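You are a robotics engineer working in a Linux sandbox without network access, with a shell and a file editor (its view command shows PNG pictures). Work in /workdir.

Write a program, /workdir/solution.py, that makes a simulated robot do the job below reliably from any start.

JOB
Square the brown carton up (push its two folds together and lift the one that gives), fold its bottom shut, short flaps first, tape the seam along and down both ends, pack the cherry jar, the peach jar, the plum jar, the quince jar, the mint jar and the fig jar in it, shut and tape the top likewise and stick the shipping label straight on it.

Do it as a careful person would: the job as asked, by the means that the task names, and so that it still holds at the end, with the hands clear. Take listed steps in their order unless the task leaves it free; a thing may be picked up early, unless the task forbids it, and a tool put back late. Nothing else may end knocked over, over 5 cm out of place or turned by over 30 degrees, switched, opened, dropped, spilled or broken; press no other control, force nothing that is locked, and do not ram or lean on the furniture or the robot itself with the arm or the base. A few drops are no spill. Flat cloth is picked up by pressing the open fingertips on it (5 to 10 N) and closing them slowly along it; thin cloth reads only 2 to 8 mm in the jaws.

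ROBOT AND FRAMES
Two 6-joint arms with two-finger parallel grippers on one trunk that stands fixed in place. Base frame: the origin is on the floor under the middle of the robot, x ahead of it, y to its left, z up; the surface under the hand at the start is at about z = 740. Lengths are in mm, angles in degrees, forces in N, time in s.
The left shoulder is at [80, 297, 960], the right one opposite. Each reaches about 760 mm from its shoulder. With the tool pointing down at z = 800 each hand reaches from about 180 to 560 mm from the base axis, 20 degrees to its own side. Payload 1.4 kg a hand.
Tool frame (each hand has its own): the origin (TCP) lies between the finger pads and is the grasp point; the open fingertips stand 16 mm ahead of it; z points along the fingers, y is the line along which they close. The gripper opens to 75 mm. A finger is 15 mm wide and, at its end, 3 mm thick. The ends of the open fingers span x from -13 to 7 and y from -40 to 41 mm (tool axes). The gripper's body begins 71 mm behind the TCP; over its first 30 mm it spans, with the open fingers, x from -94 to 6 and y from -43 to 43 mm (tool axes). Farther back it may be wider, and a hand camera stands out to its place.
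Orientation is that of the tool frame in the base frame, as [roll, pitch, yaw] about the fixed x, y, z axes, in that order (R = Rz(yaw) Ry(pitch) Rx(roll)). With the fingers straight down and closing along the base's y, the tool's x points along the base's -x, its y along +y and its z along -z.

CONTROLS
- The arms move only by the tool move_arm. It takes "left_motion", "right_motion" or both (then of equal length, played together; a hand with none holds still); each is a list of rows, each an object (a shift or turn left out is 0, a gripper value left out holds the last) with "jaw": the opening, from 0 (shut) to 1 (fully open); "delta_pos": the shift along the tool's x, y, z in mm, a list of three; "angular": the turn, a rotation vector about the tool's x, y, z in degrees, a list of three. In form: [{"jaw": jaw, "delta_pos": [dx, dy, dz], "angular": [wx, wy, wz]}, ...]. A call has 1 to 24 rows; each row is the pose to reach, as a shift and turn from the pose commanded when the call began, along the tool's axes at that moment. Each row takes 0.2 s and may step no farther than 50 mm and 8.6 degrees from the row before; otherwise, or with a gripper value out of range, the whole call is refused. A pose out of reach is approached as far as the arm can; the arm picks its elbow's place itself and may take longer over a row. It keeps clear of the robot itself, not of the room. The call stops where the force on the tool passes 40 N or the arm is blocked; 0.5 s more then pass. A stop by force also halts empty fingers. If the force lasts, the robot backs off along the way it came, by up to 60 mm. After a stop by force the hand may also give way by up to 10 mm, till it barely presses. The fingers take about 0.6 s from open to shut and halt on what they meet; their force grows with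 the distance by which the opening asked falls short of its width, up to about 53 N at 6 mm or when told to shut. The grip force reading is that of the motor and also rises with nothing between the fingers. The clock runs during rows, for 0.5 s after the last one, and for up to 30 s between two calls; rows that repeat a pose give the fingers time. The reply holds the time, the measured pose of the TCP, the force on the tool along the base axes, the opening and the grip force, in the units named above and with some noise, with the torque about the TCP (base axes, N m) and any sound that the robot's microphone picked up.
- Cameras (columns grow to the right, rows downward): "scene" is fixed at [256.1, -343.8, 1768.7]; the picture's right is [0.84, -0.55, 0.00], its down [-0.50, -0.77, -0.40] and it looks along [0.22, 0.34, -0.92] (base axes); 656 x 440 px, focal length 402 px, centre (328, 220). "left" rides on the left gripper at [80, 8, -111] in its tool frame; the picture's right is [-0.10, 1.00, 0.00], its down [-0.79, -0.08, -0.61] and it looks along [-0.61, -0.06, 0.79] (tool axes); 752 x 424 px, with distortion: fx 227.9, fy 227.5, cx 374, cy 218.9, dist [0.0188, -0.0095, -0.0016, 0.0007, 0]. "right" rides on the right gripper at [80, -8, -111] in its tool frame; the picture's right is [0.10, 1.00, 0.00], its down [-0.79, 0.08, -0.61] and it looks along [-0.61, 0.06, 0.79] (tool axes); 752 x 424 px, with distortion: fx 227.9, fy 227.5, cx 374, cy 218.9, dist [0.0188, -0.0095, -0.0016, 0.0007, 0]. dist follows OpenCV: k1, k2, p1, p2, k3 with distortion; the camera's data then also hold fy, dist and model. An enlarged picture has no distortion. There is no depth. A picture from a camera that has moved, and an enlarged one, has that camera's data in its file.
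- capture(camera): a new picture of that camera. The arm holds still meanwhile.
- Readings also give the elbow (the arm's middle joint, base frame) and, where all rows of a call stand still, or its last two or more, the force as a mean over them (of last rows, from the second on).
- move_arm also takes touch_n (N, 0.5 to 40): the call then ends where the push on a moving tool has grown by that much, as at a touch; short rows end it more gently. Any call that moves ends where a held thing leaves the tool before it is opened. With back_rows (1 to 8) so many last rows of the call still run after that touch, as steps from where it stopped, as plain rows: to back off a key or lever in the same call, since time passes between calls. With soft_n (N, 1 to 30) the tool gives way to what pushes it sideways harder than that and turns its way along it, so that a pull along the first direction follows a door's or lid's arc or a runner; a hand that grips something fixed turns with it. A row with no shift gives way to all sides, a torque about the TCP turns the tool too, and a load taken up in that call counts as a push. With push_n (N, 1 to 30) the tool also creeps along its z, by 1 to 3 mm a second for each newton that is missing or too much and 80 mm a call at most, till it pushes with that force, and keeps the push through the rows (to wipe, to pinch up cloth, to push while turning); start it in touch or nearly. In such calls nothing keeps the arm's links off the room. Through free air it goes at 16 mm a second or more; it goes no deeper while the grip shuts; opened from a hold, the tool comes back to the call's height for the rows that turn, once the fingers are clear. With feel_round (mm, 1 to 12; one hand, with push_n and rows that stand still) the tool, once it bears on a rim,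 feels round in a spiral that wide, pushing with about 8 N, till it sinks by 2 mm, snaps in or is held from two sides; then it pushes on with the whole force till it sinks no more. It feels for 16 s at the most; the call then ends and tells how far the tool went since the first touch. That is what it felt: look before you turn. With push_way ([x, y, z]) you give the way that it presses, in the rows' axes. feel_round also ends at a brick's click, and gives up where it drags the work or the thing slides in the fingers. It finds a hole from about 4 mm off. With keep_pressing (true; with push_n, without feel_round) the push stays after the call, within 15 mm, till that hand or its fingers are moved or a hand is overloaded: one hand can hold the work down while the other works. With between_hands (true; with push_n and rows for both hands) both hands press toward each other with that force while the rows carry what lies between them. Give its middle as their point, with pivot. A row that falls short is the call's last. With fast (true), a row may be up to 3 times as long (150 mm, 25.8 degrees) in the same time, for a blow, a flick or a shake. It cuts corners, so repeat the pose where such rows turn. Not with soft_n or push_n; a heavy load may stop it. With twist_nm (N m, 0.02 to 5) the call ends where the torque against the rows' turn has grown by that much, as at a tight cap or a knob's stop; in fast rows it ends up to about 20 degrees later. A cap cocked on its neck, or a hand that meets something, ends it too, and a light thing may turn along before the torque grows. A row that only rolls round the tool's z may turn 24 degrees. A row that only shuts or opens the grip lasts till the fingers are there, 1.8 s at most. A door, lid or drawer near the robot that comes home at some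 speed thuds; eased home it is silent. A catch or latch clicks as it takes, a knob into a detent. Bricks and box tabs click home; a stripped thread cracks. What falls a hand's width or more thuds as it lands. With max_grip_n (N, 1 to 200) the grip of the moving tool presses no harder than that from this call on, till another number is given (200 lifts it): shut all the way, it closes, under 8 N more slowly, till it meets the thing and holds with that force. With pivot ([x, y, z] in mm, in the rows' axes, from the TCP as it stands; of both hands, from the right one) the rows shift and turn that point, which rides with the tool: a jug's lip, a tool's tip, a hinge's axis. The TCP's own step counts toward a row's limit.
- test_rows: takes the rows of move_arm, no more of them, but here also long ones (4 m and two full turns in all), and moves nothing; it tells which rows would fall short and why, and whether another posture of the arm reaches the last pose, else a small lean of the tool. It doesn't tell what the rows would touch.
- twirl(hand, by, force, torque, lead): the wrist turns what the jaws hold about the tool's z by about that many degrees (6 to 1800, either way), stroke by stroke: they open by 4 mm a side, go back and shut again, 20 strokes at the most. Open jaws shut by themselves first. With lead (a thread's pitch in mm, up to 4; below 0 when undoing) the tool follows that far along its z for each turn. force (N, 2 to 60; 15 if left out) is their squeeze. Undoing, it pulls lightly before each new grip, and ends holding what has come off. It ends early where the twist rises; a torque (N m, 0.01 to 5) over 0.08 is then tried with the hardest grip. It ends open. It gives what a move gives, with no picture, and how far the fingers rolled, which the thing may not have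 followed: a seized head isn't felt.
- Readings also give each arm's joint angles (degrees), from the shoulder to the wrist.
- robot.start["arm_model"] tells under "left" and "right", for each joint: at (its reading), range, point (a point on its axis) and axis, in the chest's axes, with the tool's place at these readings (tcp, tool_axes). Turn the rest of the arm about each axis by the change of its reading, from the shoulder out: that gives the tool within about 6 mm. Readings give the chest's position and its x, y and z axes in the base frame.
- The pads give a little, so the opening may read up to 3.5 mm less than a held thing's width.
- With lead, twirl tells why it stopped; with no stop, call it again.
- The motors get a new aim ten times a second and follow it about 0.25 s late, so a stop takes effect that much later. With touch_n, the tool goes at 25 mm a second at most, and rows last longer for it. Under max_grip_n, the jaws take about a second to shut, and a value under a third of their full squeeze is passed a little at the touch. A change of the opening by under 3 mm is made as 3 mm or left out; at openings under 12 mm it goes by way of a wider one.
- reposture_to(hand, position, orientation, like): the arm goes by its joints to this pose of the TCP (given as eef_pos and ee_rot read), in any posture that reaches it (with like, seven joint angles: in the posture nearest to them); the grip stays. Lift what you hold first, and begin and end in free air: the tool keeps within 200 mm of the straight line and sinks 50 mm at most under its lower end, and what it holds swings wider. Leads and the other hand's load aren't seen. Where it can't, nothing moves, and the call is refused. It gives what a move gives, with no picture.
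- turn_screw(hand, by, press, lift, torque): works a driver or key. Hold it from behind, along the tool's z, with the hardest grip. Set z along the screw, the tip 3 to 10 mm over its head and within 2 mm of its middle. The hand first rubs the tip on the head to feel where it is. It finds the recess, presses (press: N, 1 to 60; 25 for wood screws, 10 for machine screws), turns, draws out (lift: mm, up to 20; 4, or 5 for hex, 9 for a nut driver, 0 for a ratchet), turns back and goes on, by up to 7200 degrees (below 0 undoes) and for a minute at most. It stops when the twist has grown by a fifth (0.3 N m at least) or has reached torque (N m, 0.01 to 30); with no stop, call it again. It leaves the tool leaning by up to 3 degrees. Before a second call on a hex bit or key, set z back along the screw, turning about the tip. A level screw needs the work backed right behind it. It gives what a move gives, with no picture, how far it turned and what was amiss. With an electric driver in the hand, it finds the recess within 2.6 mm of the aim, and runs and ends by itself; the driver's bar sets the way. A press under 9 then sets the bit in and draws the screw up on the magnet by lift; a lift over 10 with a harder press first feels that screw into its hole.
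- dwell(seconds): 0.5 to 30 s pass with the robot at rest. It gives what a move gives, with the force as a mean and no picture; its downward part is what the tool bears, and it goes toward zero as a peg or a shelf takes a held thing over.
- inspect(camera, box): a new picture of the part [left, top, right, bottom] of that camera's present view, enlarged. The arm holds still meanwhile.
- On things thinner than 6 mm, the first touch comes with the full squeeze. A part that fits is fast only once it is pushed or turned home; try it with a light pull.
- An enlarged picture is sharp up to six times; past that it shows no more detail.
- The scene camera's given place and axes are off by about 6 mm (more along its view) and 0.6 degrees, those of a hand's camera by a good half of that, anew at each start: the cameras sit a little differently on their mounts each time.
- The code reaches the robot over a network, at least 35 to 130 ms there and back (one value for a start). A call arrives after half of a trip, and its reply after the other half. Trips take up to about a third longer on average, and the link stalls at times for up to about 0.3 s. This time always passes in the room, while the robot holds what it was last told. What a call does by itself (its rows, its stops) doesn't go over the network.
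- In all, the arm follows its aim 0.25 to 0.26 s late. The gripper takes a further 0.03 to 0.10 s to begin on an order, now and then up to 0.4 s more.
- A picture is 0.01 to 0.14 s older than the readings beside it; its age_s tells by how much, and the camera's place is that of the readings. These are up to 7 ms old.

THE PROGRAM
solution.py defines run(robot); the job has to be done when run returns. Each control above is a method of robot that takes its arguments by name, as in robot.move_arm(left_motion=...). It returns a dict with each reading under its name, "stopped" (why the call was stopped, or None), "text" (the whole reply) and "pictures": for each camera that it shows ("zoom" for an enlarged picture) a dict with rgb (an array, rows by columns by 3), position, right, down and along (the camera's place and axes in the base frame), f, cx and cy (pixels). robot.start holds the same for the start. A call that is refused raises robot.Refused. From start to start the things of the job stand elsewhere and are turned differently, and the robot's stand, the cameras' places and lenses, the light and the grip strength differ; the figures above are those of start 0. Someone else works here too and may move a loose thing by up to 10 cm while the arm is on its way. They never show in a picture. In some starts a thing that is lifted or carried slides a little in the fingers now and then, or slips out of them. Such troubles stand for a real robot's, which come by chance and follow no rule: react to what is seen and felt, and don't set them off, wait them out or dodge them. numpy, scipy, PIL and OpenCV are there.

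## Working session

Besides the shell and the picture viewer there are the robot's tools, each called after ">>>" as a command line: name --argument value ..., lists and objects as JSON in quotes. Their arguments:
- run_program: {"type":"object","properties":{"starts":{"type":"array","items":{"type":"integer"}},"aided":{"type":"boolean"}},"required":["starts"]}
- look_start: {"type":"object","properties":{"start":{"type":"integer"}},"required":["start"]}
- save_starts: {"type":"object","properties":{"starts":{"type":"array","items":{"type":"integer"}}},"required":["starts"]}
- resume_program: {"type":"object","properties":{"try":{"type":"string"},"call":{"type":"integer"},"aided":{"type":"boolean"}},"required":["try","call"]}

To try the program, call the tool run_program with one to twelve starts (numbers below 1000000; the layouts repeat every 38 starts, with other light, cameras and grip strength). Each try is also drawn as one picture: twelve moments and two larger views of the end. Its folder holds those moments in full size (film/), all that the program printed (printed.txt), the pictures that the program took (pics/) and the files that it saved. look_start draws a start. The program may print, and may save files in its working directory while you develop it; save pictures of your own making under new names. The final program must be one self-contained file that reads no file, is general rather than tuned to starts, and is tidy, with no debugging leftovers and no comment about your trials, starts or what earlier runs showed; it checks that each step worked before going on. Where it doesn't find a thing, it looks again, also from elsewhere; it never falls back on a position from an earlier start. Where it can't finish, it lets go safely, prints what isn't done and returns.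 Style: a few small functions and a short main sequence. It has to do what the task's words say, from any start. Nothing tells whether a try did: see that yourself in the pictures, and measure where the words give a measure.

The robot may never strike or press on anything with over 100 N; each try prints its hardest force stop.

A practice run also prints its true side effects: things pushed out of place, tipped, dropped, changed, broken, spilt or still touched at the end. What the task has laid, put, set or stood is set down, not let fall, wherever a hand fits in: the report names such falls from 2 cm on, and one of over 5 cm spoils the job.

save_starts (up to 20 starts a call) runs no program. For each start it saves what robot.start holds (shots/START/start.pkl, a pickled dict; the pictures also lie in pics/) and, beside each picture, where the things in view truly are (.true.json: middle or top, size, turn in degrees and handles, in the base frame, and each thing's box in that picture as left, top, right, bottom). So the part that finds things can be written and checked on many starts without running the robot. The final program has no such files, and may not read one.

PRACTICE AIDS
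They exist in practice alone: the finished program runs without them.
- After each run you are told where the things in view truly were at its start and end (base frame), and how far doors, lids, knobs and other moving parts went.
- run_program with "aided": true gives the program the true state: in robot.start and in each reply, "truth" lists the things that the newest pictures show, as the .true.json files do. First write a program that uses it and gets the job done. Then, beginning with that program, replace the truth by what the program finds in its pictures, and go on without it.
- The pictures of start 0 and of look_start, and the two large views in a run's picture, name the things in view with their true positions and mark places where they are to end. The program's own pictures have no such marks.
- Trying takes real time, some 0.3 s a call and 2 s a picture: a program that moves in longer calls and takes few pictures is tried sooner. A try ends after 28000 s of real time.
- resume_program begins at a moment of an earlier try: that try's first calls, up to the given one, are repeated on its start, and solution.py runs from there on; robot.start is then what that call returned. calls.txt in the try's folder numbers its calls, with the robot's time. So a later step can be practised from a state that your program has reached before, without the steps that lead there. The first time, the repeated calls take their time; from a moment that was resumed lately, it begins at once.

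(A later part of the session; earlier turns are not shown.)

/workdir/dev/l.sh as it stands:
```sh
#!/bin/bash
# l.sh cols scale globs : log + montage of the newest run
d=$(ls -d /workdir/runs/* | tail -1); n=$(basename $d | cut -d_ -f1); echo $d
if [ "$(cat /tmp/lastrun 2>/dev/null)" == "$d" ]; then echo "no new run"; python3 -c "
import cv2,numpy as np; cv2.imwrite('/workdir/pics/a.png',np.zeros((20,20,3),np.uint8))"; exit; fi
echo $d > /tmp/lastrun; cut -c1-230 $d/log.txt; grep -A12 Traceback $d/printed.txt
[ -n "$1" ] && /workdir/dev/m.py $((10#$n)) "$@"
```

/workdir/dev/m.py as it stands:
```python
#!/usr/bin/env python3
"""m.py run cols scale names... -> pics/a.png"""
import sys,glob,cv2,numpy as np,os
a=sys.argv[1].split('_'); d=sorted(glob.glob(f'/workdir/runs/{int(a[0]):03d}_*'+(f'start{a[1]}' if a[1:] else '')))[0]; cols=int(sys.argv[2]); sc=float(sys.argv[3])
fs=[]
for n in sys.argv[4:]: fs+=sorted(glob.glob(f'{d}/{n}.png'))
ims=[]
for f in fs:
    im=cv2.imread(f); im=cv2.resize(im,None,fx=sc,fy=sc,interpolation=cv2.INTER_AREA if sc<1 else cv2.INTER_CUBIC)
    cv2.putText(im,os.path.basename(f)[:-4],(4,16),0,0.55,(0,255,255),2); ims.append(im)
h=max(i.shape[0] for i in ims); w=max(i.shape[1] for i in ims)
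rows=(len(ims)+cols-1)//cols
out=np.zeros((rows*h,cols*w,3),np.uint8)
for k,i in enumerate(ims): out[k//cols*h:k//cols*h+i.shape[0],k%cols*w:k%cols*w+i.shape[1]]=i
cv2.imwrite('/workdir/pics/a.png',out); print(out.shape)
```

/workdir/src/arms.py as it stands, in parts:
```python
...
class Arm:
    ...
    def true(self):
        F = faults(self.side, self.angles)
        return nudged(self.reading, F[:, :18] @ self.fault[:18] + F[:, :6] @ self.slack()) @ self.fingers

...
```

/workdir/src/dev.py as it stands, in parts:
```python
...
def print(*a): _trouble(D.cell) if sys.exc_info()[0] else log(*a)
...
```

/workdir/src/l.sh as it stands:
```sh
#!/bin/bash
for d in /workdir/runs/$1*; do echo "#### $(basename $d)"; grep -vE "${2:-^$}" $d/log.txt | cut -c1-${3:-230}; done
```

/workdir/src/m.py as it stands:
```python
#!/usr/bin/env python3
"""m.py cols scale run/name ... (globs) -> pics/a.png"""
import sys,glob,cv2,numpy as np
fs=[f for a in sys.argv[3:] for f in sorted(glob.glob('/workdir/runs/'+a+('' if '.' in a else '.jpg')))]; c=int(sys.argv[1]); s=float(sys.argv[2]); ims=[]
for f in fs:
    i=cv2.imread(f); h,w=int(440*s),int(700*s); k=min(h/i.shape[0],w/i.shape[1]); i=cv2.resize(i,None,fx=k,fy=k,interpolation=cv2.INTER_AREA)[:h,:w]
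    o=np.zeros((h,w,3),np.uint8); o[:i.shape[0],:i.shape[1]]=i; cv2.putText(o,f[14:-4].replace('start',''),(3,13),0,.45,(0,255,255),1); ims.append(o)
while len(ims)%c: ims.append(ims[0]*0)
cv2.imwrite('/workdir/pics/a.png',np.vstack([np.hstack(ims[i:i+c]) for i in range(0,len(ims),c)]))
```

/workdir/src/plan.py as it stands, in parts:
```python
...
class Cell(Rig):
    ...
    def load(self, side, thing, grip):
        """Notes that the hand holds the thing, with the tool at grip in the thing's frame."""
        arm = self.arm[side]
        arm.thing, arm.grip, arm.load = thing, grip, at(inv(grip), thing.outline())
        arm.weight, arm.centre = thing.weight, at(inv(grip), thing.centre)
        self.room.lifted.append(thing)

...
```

```bash
cd /workdir/src; ./l.sh 071 'pack_j:' 210 | tail -n +71 | grep -vE 'fold_t:15(3[6-9]|4)' | head -40;  ./l.sh 071 | grep -E 'fold_t:15(3[7-9]|4)' | head -20 | cut -c1-150; ./m.py 4 0.5 '071*/s8' '071*/s9' '071*/tr*' '071*/s1*' '071*/fail'
```

```text
 [576] s10 est [436 -22 -46 92 54 88 89 86] true [437 -26 787] az -46 up 1.00 bbf:90 btf:51 bw:90 ftf:-1 ltf:87 lw:90 rtf:87 rw:90
== 11 tape_seam call 576 t 1161
 at [436 -22 -46] ease 9
 [603] heard: snap
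 [604] STOP ['right hand out of reach, approached as far as the arm can: row 2 (row 2: the arm would meet the other arm; short by 9.0 mm and 2.0 degrees)']
TROUBLE 1 a pose was out of reach check:320 < roll:1582 < draw_tape:1594 < tape_seam:1608
 [605] | l [417 33 881] off [-26 -21 31] P[4 2 -26] w0.0 | r [350 52 849] off [1 -1 -1] P[-0 -0 -4] w21.7
 [606] tr1 est [436 -22 -46 92 90 90 90 90] true [437 -25 787] az -46 up 1.00 btf:86 bw:90 ftf:18 lbf:90 ltf:89 lw:90 rtf:90
 put tape gun r [423 -590 42] -> [423 -590 42] w 21.7
 at [434 -20 -47] ease 9
 [649] STOP ['right hand out of reach, approached as far as the arm can: row 2 (row 2: the arm would meet the other arm; short by 12.0 mm and 4.0 degrees)']
TROUBLE 2 a pose was out of reach check:320 < roll:1582 < draw_tape:1594 < tape_seam:1608
 [650] | l [411 31 880] off [-30 -26 30] P[8 7 -22] w0.0 | r [349 53 847] off [-1 0 -1] P[-0 -0 -4] w21.7
 [651] tr2 est [434 -20 -47 92 90 90 90 90] true [437 -24 787] az -46 up 1.00 btf:87 bw:90 ftf:35 lbf:90 ltf:90 lw:90 rtf:90
 [654] STOP ['right hand out of reach, approached as far as the arm can: row 1 (row 1: the arm would meet the other arm; short by 5.0 mm and 1.0 degrees)']
 [656] STOP ['right hand out of reach, approached as far as the arm can: row 1 (row 1: the arm would meet the other arm; short by 22.0 mm and 2.0 degrees)']
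 put tape gun r [425 -588 48] -> [425 -588 48] w 21.7
 at [433 -20 -47] ease 9
 [677] STOP stopped in row 11 (right hand): the held thing left the tool; the commanded pose is n []
TROUBLE 3 stopped in row 11 (right hand): the held thing lef check:320 < travel:908 < tape_seam:1606
 [679] | l [283 231 1069] off [-0 0 -0] P[-0 0 0] w0.0 | r [420 -305 936] off [-0 -0 -0] P[-0 1 -4] w0.0
 [680] tr3 est [433 -20 -47 92 53 91 71 87] true [437 -25 787] az -46 up 1.00 btf:51 ftf:17 lbf:90 ltf:87 lw:90 rw:90
 truth {'cherry': [464.0, 2.0, 774.0], 'peach': [414.0, 48.0, 778.0], 'plum': [359.0, -1.0, 778.0], 'quince': [408.0, -54.0, 774.0], 'mint': [518.0, -47.0, 778.0], 'fig': [461.0, -107.0, 778.0], 'label': [552.0
FAILED Trouble('tape_seam') attempt:1746
 [680] | l [283 231 1069] off [-0 0 -0] P[-0 0 0] w0.0 | r [420 -305 936] off [-0 -0 -0] P[-0 1 -4] w0.0
 [681] fail est [433 -20 -47 92 53 91 71 87] true [437 -25 787] az -46 up 1.00 btf:51 ftf:17 lbf:90 ltf:87 lw:90 rw:90
 [553] fold_t:1537 | l [409 23 864] off [-4 -7 16] P[2 -9 -13] w0.0 | r [362 -17 895] off [-0 1 2] P[4 1 -4] w0.0
 [554] fold_t:1538 | r [372 -11 887] off [2 0 2] P[3 2 -4] w0.0
 [555] fold_t:1538 | r [379 -5 876] off [2 1 2] P[3 1 -4] w0.0
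 [556] fold_t:1538 | r [384 1 864] off [4 3 3] P[1 0 -4] w0.0
 [557] fold_t:1538 | r [386 4 850] off [4 4 3] P[2 -0 -7] w0.0
 [558] fold_t:1539 | r [382 1 840] off [0 1 -7] P[-4 -3 -9] w0.0
 [559] fold_t:1540 | l [407 21 864] off [-6 -9 16] P[2 -7 -15] w0.0
 [560] fold_t:1540 | l [407 21 861] off [-6 -8 13] P[2 -6 -19] w0.0
 [561] fold_t:1540 | l [408 21 857] off [-5 -9 9] P[1 -3 -19] w0.0
 [562] fold_t:1540 | l [409 24 856] off [-4 -6 8] P[1 -4 -23] w0.0
 [563] fold_t:1540 | l [409 24 856] off [-4 -6 8] P[1 -4 -23] w0.0
 [564] fold_t:1540 | l [409 23 856] off [-4 -7 8] P[1 -4 -23] w0.0
 [565] fold_t:1540 | l [409 23 856] off [-4 -6 8] P[1 -4 -23] w0.0
 [566] fold_t:1540 | l [409 24 855] off [-4 -6 8] P[1 -4 -23] w0.0
 [567] fold_t:1540 | l [409 23 855] off [-5 -7 8] P[1 -4 -23] w0.0
 [569] fold_t:1541 | l [443 55 905] off [3 -0 -0] P[-1 -0 -0] w0.0 | r [353 -25 905] off [-2 1 -0] P[-0 -1 1] w0.0
 [570] fold_t:1541 | l [444 53 956] off [4 -3 1] P[-2 3 3] w0.0 | r [356 -22 957] off [1 4 2] P[-2 -2 2] w0.0
```

View /workdir/pics/a.png

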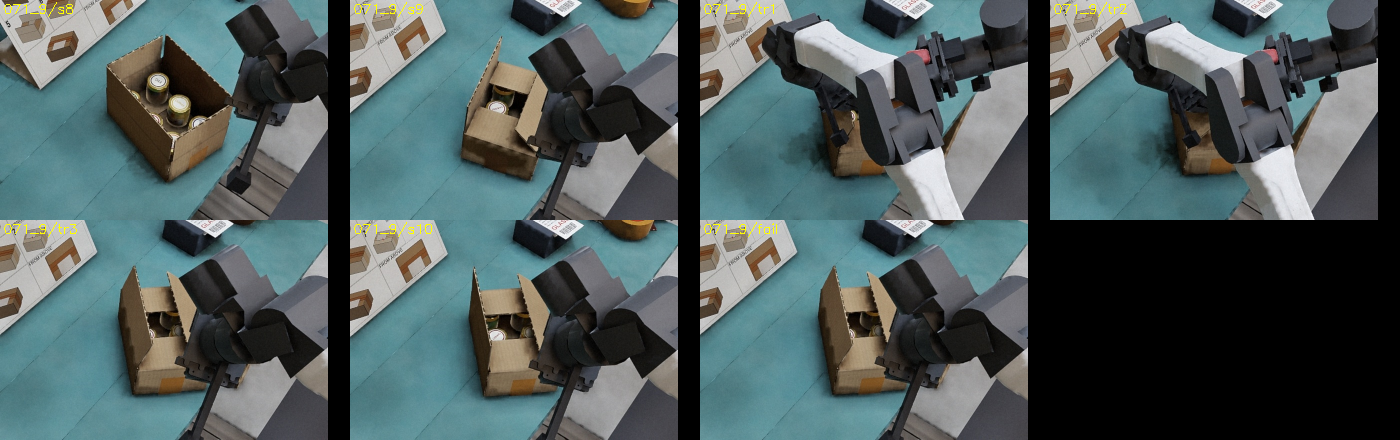

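```bash
cd /workdir/src; ./m.py 2 0.9 '071*/v3_3' '071*/film/*11*.png'; ls ../runs/071_start9/film; python3 - <<'E'
import json,glob,collections
n=collections.defaultdict(list)
for s in range(38):
    for f in glob.glob(f'/workdir/shots/{s}/**/*.true.json',recursive=True):
        for t in json.load(open(f)):
            if 'carton' not in t['name'] and 'jar' not in t['name']: n[t['name']].append(s)
print({k:len(set(v)) for k,v in n.items()})
E
```

```text
00_470s.png
01_526s.png
02_587s.png
03_654s.png
04_725s.png
05_807s.png
06_857s.png
07_956s.png
08_1060s.png
09_1186s.png
10_1321s.png
11_1391s.pngTraceback (most recent call last):
  File "<stdin>", line 6, in <module>
TypeError: string indices must be integers, not 'str'
```

View /workdir/pics/a.png

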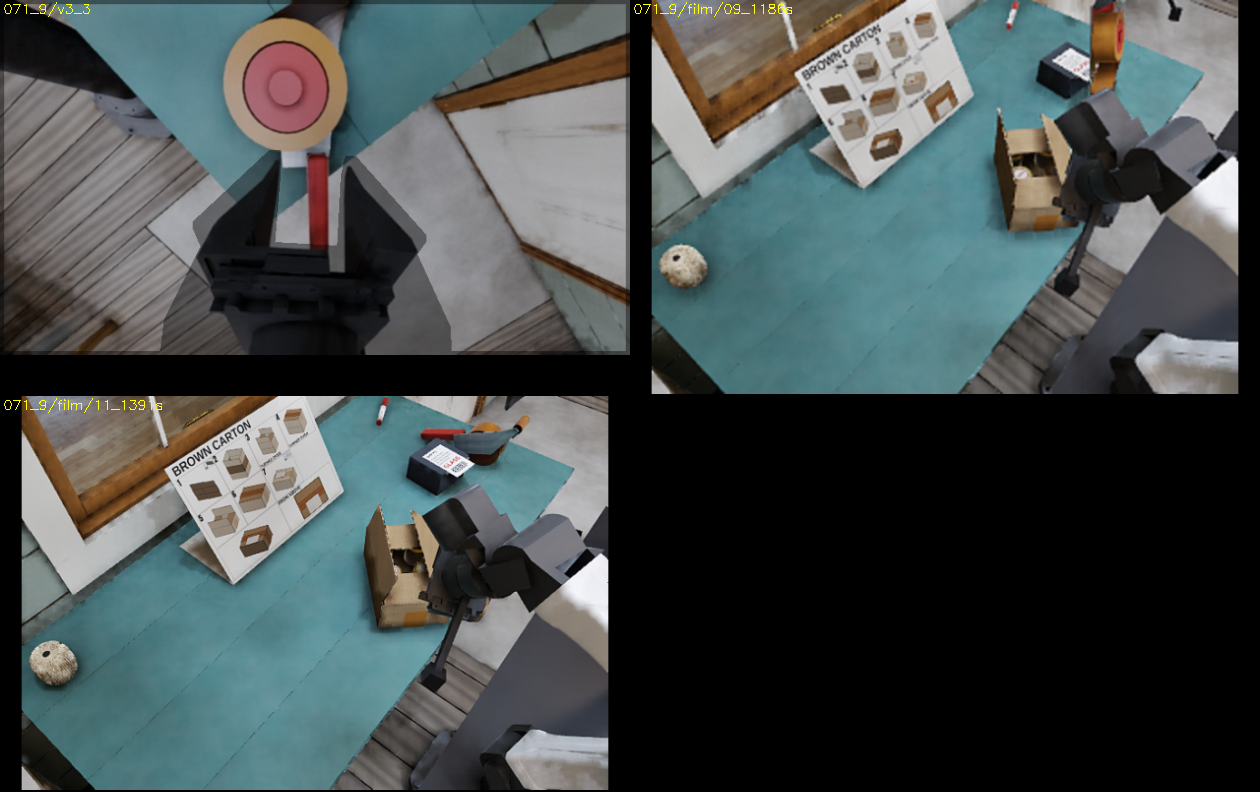

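```bash
cd /workdir; ls; wc -l src/*.py
```

```text
dev
pics
runs
shots
solution.py
src
start0
   169 src/arms.py
    14 src/b.py
     7 src/cache.py
   102 src/dev.py
     8 src/ed.py
   122 src/fetch.py
   122 src/fold.py
   183 src/geo.py
     9 src/m.py
    52 src/main.py
    46 src/o.py
    44 src/off.py
    88 src/pack.py
   139 src/plan.py
   113 src/room.py
   153 src/shift.py
   195 src/sight.py
   107 src/square.py
   103 src/survey.py
     4 src/t.py
    34 src/t1.py
    20 src/t10.py
     8 src/t11.py
    15 src/t12.py
    26 src/t13.py
    25 src/t14.py
    12 src/t15.py
    11 src/t16.py
     9 src/t17.py
    30 src/t18.py
    17 src/t19.py
     4 src/t2.py
     5 src/t20.py
     6 src/t3.py
    26 src/t4.py
    20 src/t5.py
    11 src/t6.py
    28 src/t7.py
    55 src/t8.py
    20 src/t9.py
    70 src/tape.py
   136 src/things.py
     8 src/v.py
     1 src/w.py
    22 src/x1.py
    16 src/x2.py
    10 src/x3.py
  2425 total
```

```bash
cd /workdir/src; cat geo.py arms.py
```

```text
"""Erects, packs, tapes and labels a carton. Millimetres, degrees and newtons; poses are 4 x 4 matrices in the base frame."""
from contextlib import suppress

import cv2
import numpy as np
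from numpy.linalg import inv, norm
from scipy.linalg import block_diag
from scipy.ndimage import gaussian_filter1d
from scipy.optimize import linear_sum_assignment
from scipy.spatial.transform import Rotation

TABLE = 740.0
LEFT, RIGHT = SIDES = ('left', 'right')
SIGN = {LEFT: 1, RIGHT: -1}
X, Y, Z = np.eye(3)
DOWN = np.diag([-1.0, 1.0, -1.0])


class Trouble(Exception):
    """A step did not go as meant."""


# ---------------------------------------------------------------- geometry

def vec(*v):
    return np.array(v, float)


def unit(v):
    return np.asarray(v, float) / norm(v, axis=-1, keepdims=True)


def sincos(deg):
    return np.sin(np.radians(deg)), np.cos(np.radians(deg))


def bearing(v):
    return np.degrees(np.arctan2(v[1], v[0]))


def wrapped(deg, period=360):
    return (deg + period / 2) % period - period / 2


def turn(w):
    return cv2.Rodrigues(np.radians(np.asarray(w, float)))[0]


def rot(axis, deg):
    return turn(unit(axis) * deg)


def rotvec(R):
    return np.degrees(Rotation.from_matrix(R).as_rotvec())


def frame(z, x):
    """Axes with the third along z and the first as near to x as can be."""
    z = unit(z)
    x = unit(x - np.dot(x, z) * z)
    return np.column_stack([x, np.cross(z, x), z])


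def pose(p, R=np.eye(3)):
    T = np.eye(4)
    T[:3, :3], T[:3, 3] = R, p
    return T


def placed(x, y, yaw, z=TABLE):
    return pose((x, y, z), rot(Z, yaw))


def held(p, R, spot=(0, 0, 16)):
    """The pose with axes R that brings this spot of the tool (by default its tip) to p."""
    return pose(p - R @ vec(*spot), R)


def touching(p, R):
    """The pose with axes R in which the shut fingertips just touch a level face at p."""
    return raised(held(p, R), 3 * abs(R[2, 1]) + max(-7 * R[2, 0], 11 * R[2, 0]))


def at(T, p):
    return np.asarray(p, float) @ np.swapaxes(T[..., :3, :3], -1, -2) + (T[:3, 3] if T.ndim == 2 else T[..., None, :3, 3])


def raised(T, height):
    return pose(T[:3, 3] + height * Z, T[:3, :3])


def nudged(T, twist):
    return pose(T[:3, 3] + twist[:3], turn(twist[3:]) @ T[:3, :3])


def gap(A, B):
    """The shift and turn that take pose A to pose B."""
    return np.r_[B[:3, 3] - A[:3, 3], rotvec(B[:3, :3] @ A[:3, :3].T)]


def between(A, B, share):
    return nudged(A, share * gap(A, B))


def grid(*axes):
    return np.stack(np.meshgrid(*axes, indexing='ij'), -1).reshape(-1, len(axes)).astype(float)


# ---------------------------------------------------------------- the arms' build

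LIMITS = np.array([[-148, 148], [-88, 118], [2, 175], [-88, 88], [2, 178], [-118, 118]], float)
WRIST, LENS = vec(-44, 0, -166.3), vec(80, 0, -111)
STIFFNESS = vec(5.3, 4.6, 4.6, 0.29, 0.27, 0.18)
FRICTION = vec(0.06, 0.25, 0.15, 0.9, 0.85, 1.0)
BACKLASH = vec(0.16, 0.08, 0.05, 0.45, 0.43, 0.53)
# An arm's hidden faults: joint zeros, sag under gravity, mounting, link lengths, camera mount.
FAULT_MEAN = vec(0, 0, -.4, 0, .2, 0, .04, .07, .6, .35, *[0] * 5, -.5, -.8, 0, 0, 0, 1, 0, 0, 0)
FAULT_SPREAD = vec(.8, .8, 1, 2.2, 1.4, 2.8, .05, .12, .35, .3, 5, 4, 3, .3, .3, 1.6, 1.6, 1.5, 3.4, 2.6, 3.6, .35, .3, .3)


def chain(side, q):
    """Joint places, joint axes and the tool's pose at the six joint angles q."""
    s = SIGN[side]
    places = [vec(x, 300 * s, z) for x, z in ((60, 919), (80, 960), (80, 1224), (325, 1284), (325, 1210), (325, 1175))]
    T, P, A = np.eye(4), [], []
    for p, a, deg in zip(places, (-s * Z, Y, Y, Y, s * X, s * Z), q - vec(0, 0, 90, 90, 90, 0)):
        P.append(at(T, p))
        A.append(T[:3, :3] @ a)
        T = T @ held(p, turn(a * deg), p)
    return np.array(P), np.array(A), T @ pose((281, 300 * s, 1043.7), DOWN)


def joints(side, T):
    """The joint angles that put the tool at T (one pose or many); the elbow's passes its end where T is too far."""
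    s, R, upper, fore = SIGN[side], T[..., :3, :3], 264, np.hypot(245, 60)
    w = T[..., :3, 3] + R @ WRIST - (60, 300 * s, 960)
    swing = np.arctan2(w[..., 1], w[..., 0])
    c, n = np.cos(swing), np.sin(swing)
    z, x, w = [(c * v[..., 0] + n * v[..., 1], c * v[..., 1] - n * v[..., 0], v[..., 2]) for v in (R[..., 2], R[..., 0], w)]
    pitch, lean = np.arctan2(-z[0], -z[2]), np.arcsin(np.clip(z[1], -1, 1))
    c, n = np.cos(pitch), np.sin(pitch)
    out, up = w[0] + 74 * n - 20, w[2] + 74 * c
    stretch = (out ** 2 + up ** 2 - upper ** 2 - fore ** 2) / (2 * upper * fore)
    bend = np.arccos(np.clip(stretch, -1, 0.997))
    shoulder = np.arctan2(out, up) - np.arctan2(fore * np.sin(bend), upper + fore * np.cos(bend))
    elbow = bend + np.arctan2(60, 245)
    roll = np.arctan2(-np.sin(lean) * (n * x[0] + c * x[2]) - np.cos(lean) * x[1], n * x[2] - c * x[0])
    wrist = wrapped(pitch - shoulder - elbow + np.pi, 2 * np.pi)
    return np.degrees(np.stack([-s * swing, shoulder, elbow - np.maximum(stretch - 0.997, 0), wrist, np.pi / 2 + s * lean, s * roll], -1))


def margin(side, T):
    """About how many degrees the arm has to spare at T, before a joint's end, full stretch or the trunk."""
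    q = joints(side, T)
    ends = np.minimum(q - LIMITS[:, 0], LIMITS[:, 1] - q).min(-1)
    parts = at(T, [WRIST, LENS + (25, 0, 0)])
    trunk = np.maximum(parts[..., 0] - (185, 150), parts[..., 2] - (975, 945)).min(-1)
    return np.minimum(np.minimum(ends, (q[..., 2] - 28) / 1.5), trunk / 3)


def faults(side, q):
    """How each fault shifts and turns the tool (6 x 24); the first six are the joints' own turns."""
    P, A, T = chain(side, q)

    def spin(axis, centre):
        return np.r_[np.radians(np.cross(axis, T[:3, 3] - centre)), axis]

    def slide(axis):
        return np.r_[axis, 0, 0, 0]

    masses = [(1.45, (P[1] + P[2]) / 2), (1.0, (P[2] + P[3]) / 2), (0.45, 0.3 * P[3] + 0.7 * P[4]), (0.4, P[5]), (0.7, at(T, (-35, 0, -90)))]
    turns = [spin(a, c) for a, c in zip(A, P)]
    sags = [turns[j] * sum(A[j] @ np.cross(c - P[j], -0.00981 * m * Z) for m, c in masses[j - 1:]) for j in (1, 2, 3, 4)]
    mounting = [slide(a) for a in (X, Y, Z)] + [spin(a, P[0]) for a in (X, Y)]
    lengths = [slide(unit(P[j + 1] - P[j])) for j in (1, 2, 3)]
    camera = [slide(a) for a in T[:3, :3].T] + [spin(a, at(T, LENS)) for a in T[:3, :3].T]
    return np.array(turns + sags + mounting + lengths + camera).T


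def gaze(target, azimuth, dip, spin=0, distance=380):
    """The tool's pose from which its camera sees the target clear of the fingers, looking along azimuth and down by dip."""
    R = rot(Z, azimuth) @ rot(Y, dip - 90) @ DOWN @ rot(Z, spin)
    return held(target - distance * R[:, 2], R @ rot(Y, 15), LENS)


# ---------------------------------------------------------------- moving the arms

class Arm:
    """One arm: what it was last told, what it bears, and how its true pose differs from its readings."""

    def __init__(self, side, reply):
        self.side, self.fault, self.jaw, self.fingers = side, FAULT_MEAN, 75.0, pose((0, 1.8 * SIGN[side], -1))
        self.unload()
        self.read(reply)
        self.rebase()

    def unload(self):
        self.thing, self.grip, self.load = None, None, np.zeros((0, 3))
        self.spot, self.weight, self.centre = vec(0, 0, 12), 0.0, np.zeros(3)

    def read(self, reply):
        s = self.side
        self.reading = pose(reply[s + '_eef_pos'], Rotation.from_euler('xyz', reply[s + '_ee_rot'], degrees=True).as_matrix())
        self.angles, self.width = np.delete(reply[s + '_joint angles'], 2), reply[s + '_grip_width']

    def rebase(self):
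        self.told, self.q, self.drift, self.push = self.reading, self.angles, np.zeros(6), np.zeros(3)
        self.goal = self.true()

    def learn(self, fault):
        self.goal = nudged(self.goal, faults(self.side, self.angles)[:, :18] @ (fault - self.fault)[:18])
        self.fault = fault

    def lag(self):
        return joints(self.side, self.told) - self.angles

    def slack(self):
        return -BACKLASH * np.clip(self.lag() / FRICTION, -1, 1)

    def true(self):
        F = faults(self.side, self.angles)
        return nudged(self.reading, F[:, :18] @ self.fault[:18] + F[:, :6] @ self.slack()) @ self.fingers

    def behind(self):
        """How far the working spot of the tool falls short of its goal."""
        return at(self.goal, self.spot) - at(self.true(), self.spot)

    def give(self, q, spot):
        """Degrees that each joint gives way for a newton at this spot of the tool."""
        P, A, T = chain(self.side, q)
        return np.cross(A, at(T, spot) - P) / 1000 / STIFFNESS[:, None]

    def sag(self, q):
        return self.weight * self.give(q, self.centre)[:, 2]

    def force(self):
        """The force with which the working spot pushes, from how far the joints give way."""
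        doubt = FRICTION + 0.25
        return np.linalg.lstsq(self.give(self.angles, self.spot) / doubt[:, None], (self.lag() - self.sag(self.angles)) / doubt, rcond=None)[0]

    def order(self, T, push):
        """The pose to command so that the tool, coming along its path and pushing, truly gets to T."""
        q = self.q
        for _ in range(2):
            q = joints(self.side, nudged(T @ inv(self.fingers), -faults(self.side, q)[:, :18] @ self.fault[:18]))
        self.drift, self.q = np.clip(self.drift + (q - self.q) / 0.3, -1, 1), q
        q = q + 0.9 * self.drift * (FRICTION + BACKLASH) + self.give(q, self.spot) @ push + self.sag(q)
        return chain(self.side, np.clip(q, np.maximum(LIMITS[:, 0] + 0.5, (-180, -180, 18.2, -180, 0, -180)), LIMITS[:, 1] - 0.5))[2]


class Rig:
    """Both arms, driven by true poses."""

    def __init__(self, robot):
        self.robot = robot
        self.arm = {s: Arm(s, robot.start) for s in SIDES}

    def call(self, name, **args):
        reply = getattr(self.robot, name)(**args)
        if 'left_eef_pos' in reply:
            for arm in self.arm.values():
                arm.read(reply)
        return reply

    def goal(self, side):
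        return self.arm[side].goal

    def settle(self, side):
        """Makes the commanded pose known again after a stop."""
        T = self.arm[side].reading
        self.arm[side].rebase()
        try:
            self.call('reposture_to', hand=side, position=T[:3, 3].tolist(), orientation=Rotation.from_matrix(T[:3, :3]).as_euler('xyz', degrees=True).tolist())
        except self.robot.Refused:
            pass

    def rows(self, paths, pushes, step):
        """Cuts the hands' paths into rows; each holds the hands' goals and the poses to command for them."""
        legs = max(map(len, paths.values()))
        paths = {s: [self.goal(s)] + path + path[-1:] * (legs - len(path)) for s, path in paths.items()}

        def pieces(starts, ends, shift, swing):
            gaps = np.array([gap(starts[s], ends[s]) for s in paths])
            count = int(max(norm(gaps[:, :3], axis=1).max() / shift, norm(gaps[:, 3:], axis=1).max() / swing) - 1e-6) + 1
            return [(k / count, {s: between(starts[s], ends[s], k / count) for s in paths}) for k in range(1, count + 1)]

        last, rows = {s: self.arm[s].told for s in paths}, []
        for leg in range(legs):
            for share, goals in pieces({s: p[leg] for s, p in paths.items()}, {s: p[leg + 1] for s, p in paths.items()}, step, np.clip(step / 5, 4, 7.5)):
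                share = (leg + share) / legs
                orders = {s: self.arm[s].order(goals[s], (1 - share) * self.arm[s].push + share * pushes[s]) for s in paths}
                rows += [(goals, part) for _, part in pieces(last, orders, 49, 8.4)]
                last = orders
        return rows

    def move(self, paths, step=30.0, jaw=None, push=None, hold=0, **options):
        """Plays the hands' paths together, step mm a row, ending with these jaw openings and pushes."""
        paths = {s: [path] if isinstance(path, np.ndarray) else list(path) for s, path in paths.items()}
        pushes = {s: np.asarray((push or {}).get(s, self.arm[s].push), float) for s in paths}
        for s, width in (jaw or {}).items():
            self.arm[s].jaw = float(np.clip(width, 0, 75))
        rows = self.rows(paths, pushes, step)
        rows += rows[-1:] * hold
        for first in range(0, len(rows), 24):
            part = rows[first:first + 24]
            motion = {s + '_motion': [{'jaw': self.arm[s].jaw / 75, 'delta_pos': D[:3, 3].tolist(), 'angular': rotvec(D[:3, :3]).tolist()}
                                      for D in (inv(self.arm[s].told) @ orders[s] for _, orders in part)] for s in paths}
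            reply = self.call('move_arm', **motion, **options)
            for s in paths:
                self.arm[s].goal, self.arm[s].told, self.arm[s].push = part[-1][0][s], part[-1][1][s], pushes[s]
            self.check(reply)

    def check(self, reply):
        """A stop is a trouble, and so is a pose that a hand has stayed well short of."""
        short = [s for s in SIDES if f'{s} hand out of reach' in reply['text']]
        far = any(norm(self.arm[s].behind()) > 15 for s in short)
        for s in SIDES if reply['stopped'] else short:
            self.settle(s)
        if reply['stopped'] or far:
            raise Trouble(reply['stopped'] or 'a pose was out of reach')

    def go(self, side, *path, jaw=None, push=None, **options):
        self.move({side: path or [self.goal(side)]}, jaw=None if jaw is None else {side: jaw}, push=None if push is None else {side: push}, **options)

    def press(self, paths, pushes, step=6):
        """Brings the tools into touch, and only then builds up their pushes."""
        self.move(paths, step)
        self.move({s: [self.goal(s)] * 3 for s in pushes}, push=pushes)

    def touch_down(self, side, T, heights):
        """Lowers the tool through these heights over T until something bears it. Returns how far above T that is."""
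        for height in heights:
            self.go(side, raised(T, height), step=3)
            if self.arm[side].behind()[2] < -3.5:
                break
        return height - self.arm[side].behind()[2]

    def lift(self, height, *sides):
        """Takes the tools' pushes off, and only then lifts them."""
        self.move({s: [self.goal(s)] * 2 for s in sides}, push=dict.fromkeys(sides, 0 * Z))
        self.move({s: raised(self.goal(s), height) for s in sides}, step=15)

    def grip(self, side, width, **options):
        self.go(side, jaw=width, hold=3, **options)
        return self.arm[side].width


def sweep(side, A, B, count=None):
    """A way from A to B on which the joints turn evenly."""
    a, b = joints(side, A), joints(side, B)
    count = count or int(max(np.abs(b - a).max() / 6, norm(gap(A, B)[:3]) / 35, norm(gap(A, B)[3:]) / 6.5)) + 1
    return [chain(side, a + (b - a) * k / count)[2] for k in range(1, count)] + [B]
```

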